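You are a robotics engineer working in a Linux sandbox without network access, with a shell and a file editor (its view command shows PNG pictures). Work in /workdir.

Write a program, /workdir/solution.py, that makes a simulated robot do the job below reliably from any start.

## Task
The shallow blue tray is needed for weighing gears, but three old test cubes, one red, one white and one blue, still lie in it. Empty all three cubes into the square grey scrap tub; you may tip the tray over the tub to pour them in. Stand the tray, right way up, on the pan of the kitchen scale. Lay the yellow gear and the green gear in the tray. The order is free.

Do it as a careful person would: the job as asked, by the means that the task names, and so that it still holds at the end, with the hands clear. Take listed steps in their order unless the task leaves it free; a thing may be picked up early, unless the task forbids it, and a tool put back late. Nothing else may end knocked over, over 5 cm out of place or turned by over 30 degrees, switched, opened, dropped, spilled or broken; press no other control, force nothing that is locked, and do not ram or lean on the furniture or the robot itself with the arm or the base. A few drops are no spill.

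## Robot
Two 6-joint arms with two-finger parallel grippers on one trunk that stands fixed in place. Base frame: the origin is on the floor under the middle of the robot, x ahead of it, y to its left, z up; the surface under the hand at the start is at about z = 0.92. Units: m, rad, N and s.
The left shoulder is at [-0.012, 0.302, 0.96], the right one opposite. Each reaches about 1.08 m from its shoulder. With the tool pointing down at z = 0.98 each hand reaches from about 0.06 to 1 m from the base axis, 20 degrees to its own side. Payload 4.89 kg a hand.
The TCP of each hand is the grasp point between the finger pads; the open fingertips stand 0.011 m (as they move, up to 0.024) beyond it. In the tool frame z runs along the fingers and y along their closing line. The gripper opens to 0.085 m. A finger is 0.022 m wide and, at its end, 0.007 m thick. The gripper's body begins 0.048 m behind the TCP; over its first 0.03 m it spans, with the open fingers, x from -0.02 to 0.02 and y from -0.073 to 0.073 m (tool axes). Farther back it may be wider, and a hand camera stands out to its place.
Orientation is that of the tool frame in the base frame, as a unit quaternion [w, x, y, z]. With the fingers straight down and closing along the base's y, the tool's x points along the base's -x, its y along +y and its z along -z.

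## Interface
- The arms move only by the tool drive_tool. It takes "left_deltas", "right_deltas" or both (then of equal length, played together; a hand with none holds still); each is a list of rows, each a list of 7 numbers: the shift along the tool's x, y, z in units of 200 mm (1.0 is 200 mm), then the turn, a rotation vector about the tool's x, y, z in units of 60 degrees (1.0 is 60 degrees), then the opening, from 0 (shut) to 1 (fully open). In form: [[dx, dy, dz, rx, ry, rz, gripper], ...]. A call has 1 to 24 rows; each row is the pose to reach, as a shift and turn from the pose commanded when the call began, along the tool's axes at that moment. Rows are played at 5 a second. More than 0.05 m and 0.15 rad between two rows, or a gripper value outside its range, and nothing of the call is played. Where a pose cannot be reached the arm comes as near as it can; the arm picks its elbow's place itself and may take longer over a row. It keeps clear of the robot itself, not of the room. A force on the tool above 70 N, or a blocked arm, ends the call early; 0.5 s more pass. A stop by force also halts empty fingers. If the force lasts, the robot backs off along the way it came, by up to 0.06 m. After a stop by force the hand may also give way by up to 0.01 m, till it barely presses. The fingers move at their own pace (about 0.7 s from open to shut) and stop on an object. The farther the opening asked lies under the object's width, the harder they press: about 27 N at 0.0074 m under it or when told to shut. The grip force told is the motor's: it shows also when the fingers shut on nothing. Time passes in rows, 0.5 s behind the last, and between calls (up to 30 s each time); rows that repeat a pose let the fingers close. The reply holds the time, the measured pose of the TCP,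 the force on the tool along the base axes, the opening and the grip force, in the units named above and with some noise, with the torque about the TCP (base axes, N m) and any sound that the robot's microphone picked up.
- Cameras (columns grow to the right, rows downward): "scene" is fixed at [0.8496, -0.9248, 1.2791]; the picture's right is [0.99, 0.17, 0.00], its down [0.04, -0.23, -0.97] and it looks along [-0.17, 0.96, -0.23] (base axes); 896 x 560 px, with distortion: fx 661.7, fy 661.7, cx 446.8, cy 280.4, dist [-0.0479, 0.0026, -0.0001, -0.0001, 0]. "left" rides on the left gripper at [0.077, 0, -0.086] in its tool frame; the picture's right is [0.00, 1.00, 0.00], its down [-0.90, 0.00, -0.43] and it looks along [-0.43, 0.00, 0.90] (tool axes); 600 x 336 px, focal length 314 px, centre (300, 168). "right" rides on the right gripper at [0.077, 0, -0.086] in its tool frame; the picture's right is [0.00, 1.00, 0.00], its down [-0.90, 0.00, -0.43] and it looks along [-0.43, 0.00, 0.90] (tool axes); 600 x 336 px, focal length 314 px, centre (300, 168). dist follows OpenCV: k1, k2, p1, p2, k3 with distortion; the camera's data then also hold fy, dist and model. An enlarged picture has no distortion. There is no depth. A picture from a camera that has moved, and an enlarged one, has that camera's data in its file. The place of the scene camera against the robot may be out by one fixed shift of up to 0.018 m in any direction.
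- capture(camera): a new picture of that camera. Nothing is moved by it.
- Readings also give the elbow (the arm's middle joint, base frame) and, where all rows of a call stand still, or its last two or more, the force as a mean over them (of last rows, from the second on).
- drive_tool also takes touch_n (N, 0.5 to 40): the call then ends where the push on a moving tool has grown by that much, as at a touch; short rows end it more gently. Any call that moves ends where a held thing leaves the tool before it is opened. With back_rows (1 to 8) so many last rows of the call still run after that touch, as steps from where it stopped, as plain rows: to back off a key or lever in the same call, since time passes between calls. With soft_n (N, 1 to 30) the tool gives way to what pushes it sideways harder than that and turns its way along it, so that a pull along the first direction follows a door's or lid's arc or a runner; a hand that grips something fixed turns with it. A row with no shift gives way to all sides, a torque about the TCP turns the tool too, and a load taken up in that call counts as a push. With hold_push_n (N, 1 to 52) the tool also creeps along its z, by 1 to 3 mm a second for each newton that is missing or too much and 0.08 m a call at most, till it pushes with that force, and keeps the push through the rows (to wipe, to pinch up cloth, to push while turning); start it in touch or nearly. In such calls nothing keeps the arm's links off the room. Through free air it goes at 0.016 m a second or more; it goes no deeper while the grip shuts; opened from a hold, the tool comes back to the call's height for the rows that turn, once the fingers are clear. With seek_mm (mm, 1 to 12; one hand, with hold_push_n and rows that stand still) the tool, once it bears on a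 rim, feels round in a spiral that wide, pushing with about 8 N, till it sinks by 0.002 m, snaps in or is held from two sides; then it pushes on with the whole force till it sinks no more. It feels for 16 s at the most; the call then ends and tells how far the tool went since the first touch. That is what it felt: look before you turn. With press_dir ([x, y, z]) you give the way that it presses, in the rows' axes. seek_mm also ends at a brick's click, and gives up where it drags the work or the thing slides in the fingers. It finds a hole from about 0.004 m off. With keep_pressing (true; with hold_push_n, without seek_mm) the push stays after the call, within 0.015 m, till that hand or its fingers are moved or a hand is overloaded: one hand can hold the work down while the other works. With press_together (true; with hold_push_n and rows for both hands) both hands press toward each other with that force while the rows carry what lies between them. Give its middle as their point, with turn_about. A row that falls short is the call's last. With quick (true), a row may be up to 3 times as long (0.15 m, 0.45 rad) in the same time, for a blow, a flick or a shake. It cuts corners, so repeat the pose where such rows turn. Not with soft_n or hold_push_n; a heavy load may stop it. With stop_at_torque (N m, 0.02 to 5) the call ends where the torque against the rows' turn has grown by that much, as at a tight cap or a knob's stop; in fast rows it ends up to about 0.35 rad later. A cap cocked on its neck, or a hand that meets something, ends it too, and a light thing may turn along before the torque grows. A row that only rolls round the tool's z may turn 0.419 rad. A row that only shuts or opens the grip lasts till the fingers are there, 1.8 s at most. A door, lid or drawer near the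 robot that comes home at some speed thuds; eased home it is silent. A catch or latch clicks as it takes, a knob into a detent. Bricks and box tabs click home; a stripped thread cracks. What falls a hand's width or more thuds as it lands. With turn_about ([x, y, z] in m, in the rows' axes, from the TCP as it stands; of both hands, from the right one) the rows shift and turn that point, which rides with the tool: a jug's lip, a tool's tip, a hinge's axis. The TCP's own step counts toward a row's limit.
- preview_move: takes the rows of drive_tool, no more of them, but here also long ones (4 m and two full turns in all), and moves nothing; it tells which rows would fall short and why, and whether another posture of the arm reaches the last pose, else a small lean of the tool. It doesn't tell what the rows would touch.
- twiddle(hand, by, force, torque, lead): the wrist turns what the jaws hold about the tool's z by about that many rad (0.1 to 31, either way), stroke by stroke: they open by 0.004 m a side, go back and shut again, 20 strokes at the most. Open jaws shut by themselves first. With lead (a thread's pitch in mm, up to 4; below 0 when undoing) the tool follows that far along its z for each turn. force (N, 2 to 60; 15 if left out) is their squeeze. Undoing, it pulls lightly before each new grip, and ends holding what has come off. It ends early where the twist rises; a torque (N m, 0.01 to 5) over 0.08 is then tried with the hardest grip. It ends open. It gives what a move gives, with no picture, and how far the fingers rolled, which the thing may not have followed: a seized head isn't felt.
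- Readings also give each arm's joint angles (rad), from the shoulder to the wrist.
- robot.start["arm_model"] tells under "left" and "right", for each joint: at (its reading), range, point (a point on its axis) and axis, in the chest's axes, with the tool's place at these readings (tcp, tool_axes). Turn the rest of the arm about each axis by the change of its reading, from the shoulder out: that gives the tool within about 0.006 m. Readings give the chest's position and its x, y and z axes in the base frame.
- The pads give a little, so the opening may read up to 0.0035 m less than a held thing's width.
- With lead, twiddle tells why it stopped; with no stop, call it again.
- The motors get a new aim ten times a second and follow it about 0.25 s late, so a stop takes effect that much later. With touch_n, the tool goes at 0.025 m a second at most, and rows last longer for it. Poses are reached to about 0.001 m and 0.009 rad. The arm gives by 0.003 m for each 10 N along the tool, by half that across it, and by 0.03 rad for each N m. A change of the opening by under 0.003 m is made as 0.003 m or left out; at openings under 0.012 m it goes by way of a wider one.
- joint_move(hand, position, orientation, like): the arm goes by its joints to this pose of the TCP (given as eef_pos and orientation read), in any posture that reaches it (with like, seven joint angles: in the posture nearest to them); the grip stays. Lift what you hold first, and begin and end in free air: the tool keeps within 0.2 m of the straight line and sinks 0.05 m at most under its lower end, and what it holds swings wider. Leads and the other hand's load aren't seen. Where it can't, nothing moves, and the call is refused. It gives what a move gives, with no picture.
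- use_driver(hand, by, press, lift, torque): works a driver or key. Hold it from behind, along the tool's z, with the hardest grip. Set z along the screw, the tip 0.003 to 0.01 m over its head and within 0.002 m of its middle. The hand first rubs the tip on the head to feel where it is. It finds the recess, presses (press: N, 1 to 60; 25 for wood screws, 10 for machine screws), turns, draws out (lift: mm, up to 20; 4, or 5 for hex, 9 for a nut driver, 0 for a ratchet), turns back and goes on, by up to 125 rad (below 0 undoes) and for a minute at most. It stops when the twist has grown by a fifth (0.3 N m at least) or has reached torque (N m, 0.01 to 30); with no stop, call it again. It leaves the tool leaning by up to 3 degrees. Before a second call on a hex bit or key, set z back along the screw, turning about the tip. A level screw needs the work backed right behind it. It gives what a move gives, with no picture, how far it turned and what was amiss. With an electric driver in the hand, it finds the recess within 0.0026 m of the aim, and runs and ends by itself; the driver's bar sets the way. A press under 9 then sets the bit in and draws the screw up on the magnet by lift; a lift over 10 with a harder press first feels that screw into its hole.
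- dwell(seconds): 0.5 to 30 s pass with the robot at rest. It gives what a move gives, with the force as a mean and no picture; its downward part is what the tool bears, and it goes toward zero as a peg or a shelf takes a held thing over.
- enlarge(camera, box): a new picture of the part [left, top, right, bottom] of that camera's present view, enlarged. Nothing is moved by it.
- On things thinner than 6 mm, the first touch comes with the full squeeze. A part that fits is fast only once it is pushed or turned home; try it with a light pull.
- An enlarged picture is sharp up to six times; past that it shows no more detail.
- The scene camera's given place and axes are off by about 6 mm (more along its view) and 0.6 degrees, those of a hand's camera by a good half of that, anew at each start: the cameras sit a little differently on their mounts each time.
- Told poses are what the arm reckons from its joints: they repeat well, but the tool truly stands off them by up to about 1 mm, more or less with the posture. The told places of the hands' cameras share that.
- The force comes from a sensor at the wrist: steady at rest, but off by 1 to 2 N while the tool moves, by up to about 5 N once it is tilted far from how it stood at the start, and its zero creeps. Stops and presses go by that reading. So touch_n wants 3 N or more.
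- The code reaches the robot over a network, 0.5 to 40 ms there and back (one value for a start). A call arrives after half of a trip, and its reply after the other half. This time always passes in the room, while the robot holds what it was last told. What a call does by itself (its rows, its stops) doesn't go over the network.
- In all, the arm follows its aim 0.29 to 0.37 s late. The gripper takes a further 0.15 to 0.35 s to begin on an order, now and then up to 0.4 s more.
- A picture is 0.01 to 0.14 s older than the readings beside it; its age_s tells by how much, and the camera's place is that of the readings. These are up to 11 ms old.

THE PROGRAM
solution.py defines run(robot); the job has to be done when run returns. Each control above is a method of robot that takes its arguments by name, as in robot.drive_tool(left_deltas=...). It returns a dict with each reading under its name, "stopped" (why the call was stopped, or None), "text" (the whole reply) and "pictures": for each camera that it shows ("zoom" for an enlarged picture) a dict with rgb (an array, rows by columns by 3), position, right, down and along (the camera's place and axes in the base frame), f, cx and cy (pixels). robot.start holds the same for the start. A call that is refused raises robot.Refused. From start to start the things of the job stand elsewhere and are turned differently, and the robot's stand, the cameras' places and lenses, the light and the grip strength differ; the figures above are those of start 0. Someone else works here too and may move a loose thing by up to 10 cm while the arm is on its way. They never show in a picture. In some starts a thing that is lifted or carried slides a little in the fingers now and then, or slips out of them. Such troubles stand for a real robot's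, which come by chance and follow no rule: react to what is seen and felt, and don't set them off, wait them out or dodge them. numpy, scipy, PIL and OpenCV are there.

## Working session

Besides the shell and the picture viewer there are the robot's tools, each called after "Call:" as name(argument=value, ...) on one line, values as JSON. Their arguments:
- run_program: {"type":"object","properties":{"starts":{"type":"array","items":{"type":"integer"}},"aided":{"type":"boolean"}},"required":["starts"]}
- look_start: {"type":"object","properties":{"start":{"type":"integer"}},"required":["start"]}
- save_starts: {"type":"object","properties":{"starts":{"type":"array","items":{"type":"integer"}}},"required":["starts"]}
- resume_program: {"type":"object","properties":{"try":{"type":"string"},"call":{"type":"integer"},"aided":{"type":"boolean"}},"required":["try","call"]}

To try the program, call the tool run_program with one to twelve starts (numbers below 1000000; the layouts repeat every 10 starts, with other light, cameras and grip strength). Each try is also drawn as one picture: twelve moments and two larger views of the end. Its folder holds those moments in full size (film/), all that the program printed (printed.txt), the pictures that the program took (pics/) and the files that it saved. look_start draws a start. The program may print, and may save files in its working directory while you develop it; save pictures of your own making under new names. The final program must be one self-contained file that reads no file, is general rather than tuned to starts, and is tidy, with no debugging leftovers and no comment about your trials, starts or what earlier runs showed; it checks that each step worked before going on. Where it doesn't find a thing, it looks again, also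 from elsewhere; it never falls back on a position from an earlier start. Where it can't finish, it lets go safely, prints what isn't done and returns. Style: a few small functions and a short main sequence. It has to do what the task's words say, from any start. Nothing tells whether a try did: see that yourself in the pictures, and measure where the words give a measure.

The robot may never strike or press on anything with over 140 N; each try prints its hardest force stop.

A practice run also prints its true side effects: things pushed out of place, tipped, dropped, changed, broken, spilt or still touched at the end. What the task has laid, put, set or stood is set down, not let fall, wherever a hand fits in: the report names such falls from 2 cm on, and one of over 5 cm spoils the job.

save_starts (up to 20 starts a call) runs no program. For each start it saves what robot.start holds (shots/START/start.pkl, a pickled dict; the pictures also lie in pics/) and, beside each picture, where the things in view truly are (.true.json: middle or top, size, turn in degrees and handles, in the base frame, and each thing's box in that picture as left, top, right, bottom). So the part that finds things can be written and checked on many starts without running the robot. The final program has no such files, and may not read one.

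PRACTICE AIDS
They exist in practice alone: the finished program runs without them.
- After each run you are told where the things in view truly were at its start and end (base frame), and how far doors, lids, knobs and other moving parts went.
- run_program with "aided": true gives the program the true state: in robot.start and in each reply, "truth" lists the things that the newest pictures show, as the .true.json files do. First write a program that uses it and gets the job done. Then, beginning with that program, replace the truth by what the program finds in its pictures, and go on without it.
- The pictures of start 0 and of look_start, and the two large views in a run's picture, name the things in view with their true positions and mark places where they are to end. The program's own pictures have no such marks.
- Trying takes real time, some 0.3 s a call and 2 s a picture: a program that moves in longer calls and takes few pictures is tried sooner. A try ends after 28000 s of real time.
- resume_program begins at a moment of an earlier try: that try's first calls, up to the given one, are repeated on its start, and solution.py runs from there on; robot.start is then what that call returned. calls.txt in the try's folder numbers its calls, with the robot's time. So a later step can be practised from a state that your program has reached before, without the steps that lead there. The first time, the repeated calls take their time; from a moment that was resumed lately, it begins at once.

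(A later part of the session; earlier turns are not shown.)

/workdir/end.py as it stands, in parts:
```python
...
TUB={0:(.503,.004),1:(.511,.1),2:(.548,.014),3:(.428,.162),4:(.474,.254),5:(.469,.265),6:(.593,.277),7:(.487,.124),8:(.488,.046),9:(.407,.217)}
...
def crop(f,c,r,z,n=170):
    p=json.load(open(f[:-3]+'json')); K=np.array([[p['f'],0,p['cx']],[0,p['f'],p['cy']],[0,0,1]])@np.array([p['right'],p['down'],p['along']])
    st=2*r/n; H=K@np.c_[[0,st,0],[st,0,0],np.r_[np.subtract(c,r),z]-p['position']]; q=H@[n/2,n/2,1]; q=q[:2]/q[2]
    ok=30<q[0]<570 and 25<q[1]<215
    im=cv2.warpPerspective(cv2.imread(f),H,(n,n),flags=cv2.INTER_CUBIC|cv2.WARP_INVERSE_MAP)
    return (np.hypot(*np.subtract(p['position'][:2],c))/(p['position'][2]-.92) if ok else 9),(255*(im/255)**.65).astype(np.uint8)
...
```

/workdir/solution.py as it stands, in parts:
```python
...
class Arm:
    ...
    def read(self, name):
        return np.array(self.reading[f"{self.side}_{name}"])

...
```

```bash
cd /workdir && cmp solution.py main_v8.py && timeout 100 python3 end.py 023; cat end.py; ls
```

```text
# contact sheet of the end state: steepest late views of the tub and the scale
import sys,glob,json,cv2,numpy as np
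TUB={0:(.503,.004),1:(.511,.1),2:(.548,.014),3:(.428,.162),4:(.474,.254),5:(.469,.265),6:(.593,.277),7:(.487,.124),8:(.488,.046),9:(.407,.217)}
PAN={0:(.808,.2),1:(.858,.25),2:(.808,.25),3:(.658,.3),4:(.808,.25),5:(.758,.25),6:(.808,.25),7:(.758,.25),8:(.758,.2),9:(.758,.25)}
def crop(f,c,r,z,n=170):
    p=json.load(open(f[:-3]+'json')); K=np.array([[p['f'],0,p['cx']],[0,p['f'],p['cy']],[0,0,1]])@np.array([p['right'],p['down'],p['along']])
    st=2*r/n; H=K@np.c_[[0,st,0],[st,0,0],np.r_[np.subtract(c,r),z]-p['position']]; q=H@[n/2,n/2,1]; q=q[:2]/q[2]
    ok=30<q[0]<570 and 25<q[1]<215
    im=cv2.warpPerspective(cv2.imread(f),H,(n,n),flags=cv2.INTER_CUBIC|cv2.WARP_INVERSE_MAP)
    return (np.hypot(*np.subtract(p['position'][:2],c))/(p['position'][2]-.92) if ok else 9),(255*(im/255)**.65).astype(np.uint8)
tiles=[]
for d in sorted(glob.glob(f'runs/{sys.argv[1]}*')):
    s=int(d.split('start')[1]); fs=sorted(glob.glob(d+'/pics/*.png'))[-14:][::2]
    tub=sorted((crop(f,TUB[s%10],.07,.94) for f in fs),key=lambda x:x[0]); pan=min((crop(f,PAN[s%10],.13,.94) for f in fs),key=lambda x:x[0])
    t=np.hstack([tub[0][1],pan[1]]); cv2.putText(t,str(s),(3,16),0,.6,(0,0,255),2); tiles.append(t)
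while len(tiles)%4: tiles.append(tiles[0]*0)
cv2.imwrite('v/h.png',np.vstack([np.hstack(tiles[i:i+4]) for i in range(0,len(tiles),4)]))
cast.py
col.py
corner.py
da.py
dbg.py
drop.py
ds.py
ed.py
end.py
fv.py
fx.py
fy.py
fz.py
lg.py
log.txt
main.py
main_v1.py
main_v2.py
main_v3.py
main_v5.py
main_v6.py
main_v7.py
main_v8.py
mk.py
off.py
pics
pics.py
pv.py
q.py
rep.py
runs
s_run.py
sc.py
shots
solution.py
st.py
st2.py
start0
t1.py
t10.py
t11.py
t12.py
t2.py
t3.py
t4.py
t5.py
t6.py
t7.py
t8.py
t9.py
tab.py
tv.py
v
vis.py
```

View /workdir/v/h.png

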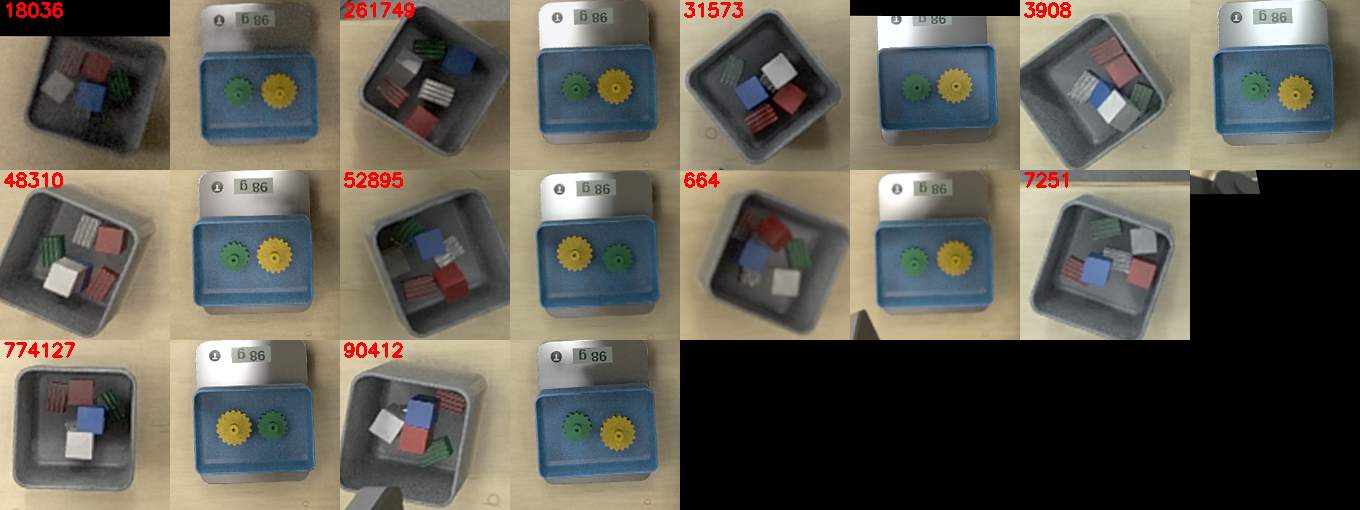

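```bash
cd /workdir && cat > chk.py <<'E'
import glob,json,cv2,numpy as np
src=open('end.py').read().split('tiles=[]')[0]; exec(src)
rows=[]
for s in (48310,52895):
    d=glob.glob(f'runs/023*start{s}')[0]; fs=sorted(glob.glob(d+'/pics/*.png'))[-22:]
    c=sorted(((crop(f,TUB[s%10],.06,.94,300),f) for f in fs if 'scene' not in f),key=lambda x:x[0][0])[:4]
    print(s,[x[1].split('/')[-1] for x in c])
    rows.append(np.hstack([x[0][1] for x in c]))
cv2.imwrite('v/chk.png',np.vstack(rows))
E
timeout 100 python3 chk.py; for d in runs/023*start48310 runs/023*start52895; do ls $d; cat $d/printed.txt | tail -20; done; grep -n "open(\|imread\|imwrite\|pickle\|truth" solution.py
```

```text
48310 ['262_left.png', '246_right.png', '264_left.png', '244_right.png']
52895 ['266_left.png', '264_left.png', '215_left.png', '217_left.png']
calls.txt
film
film.png
pics
printed.txt
solution.py
calls.txt
film
film.png
pics
printed.txt
solution.py
```

View /workdir/v/chk.png

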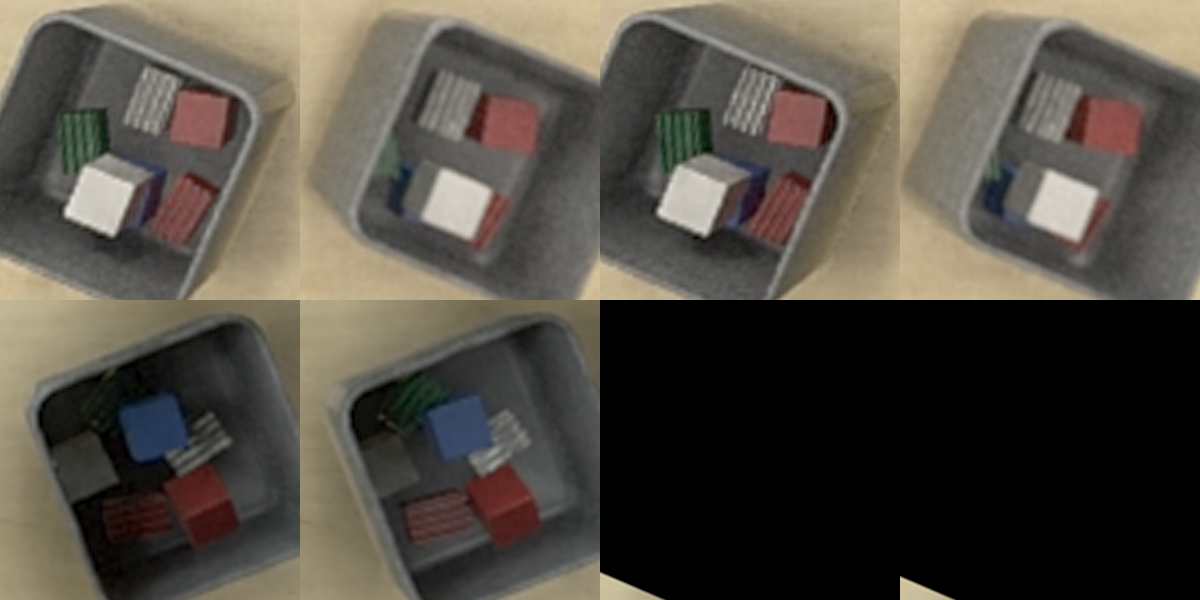

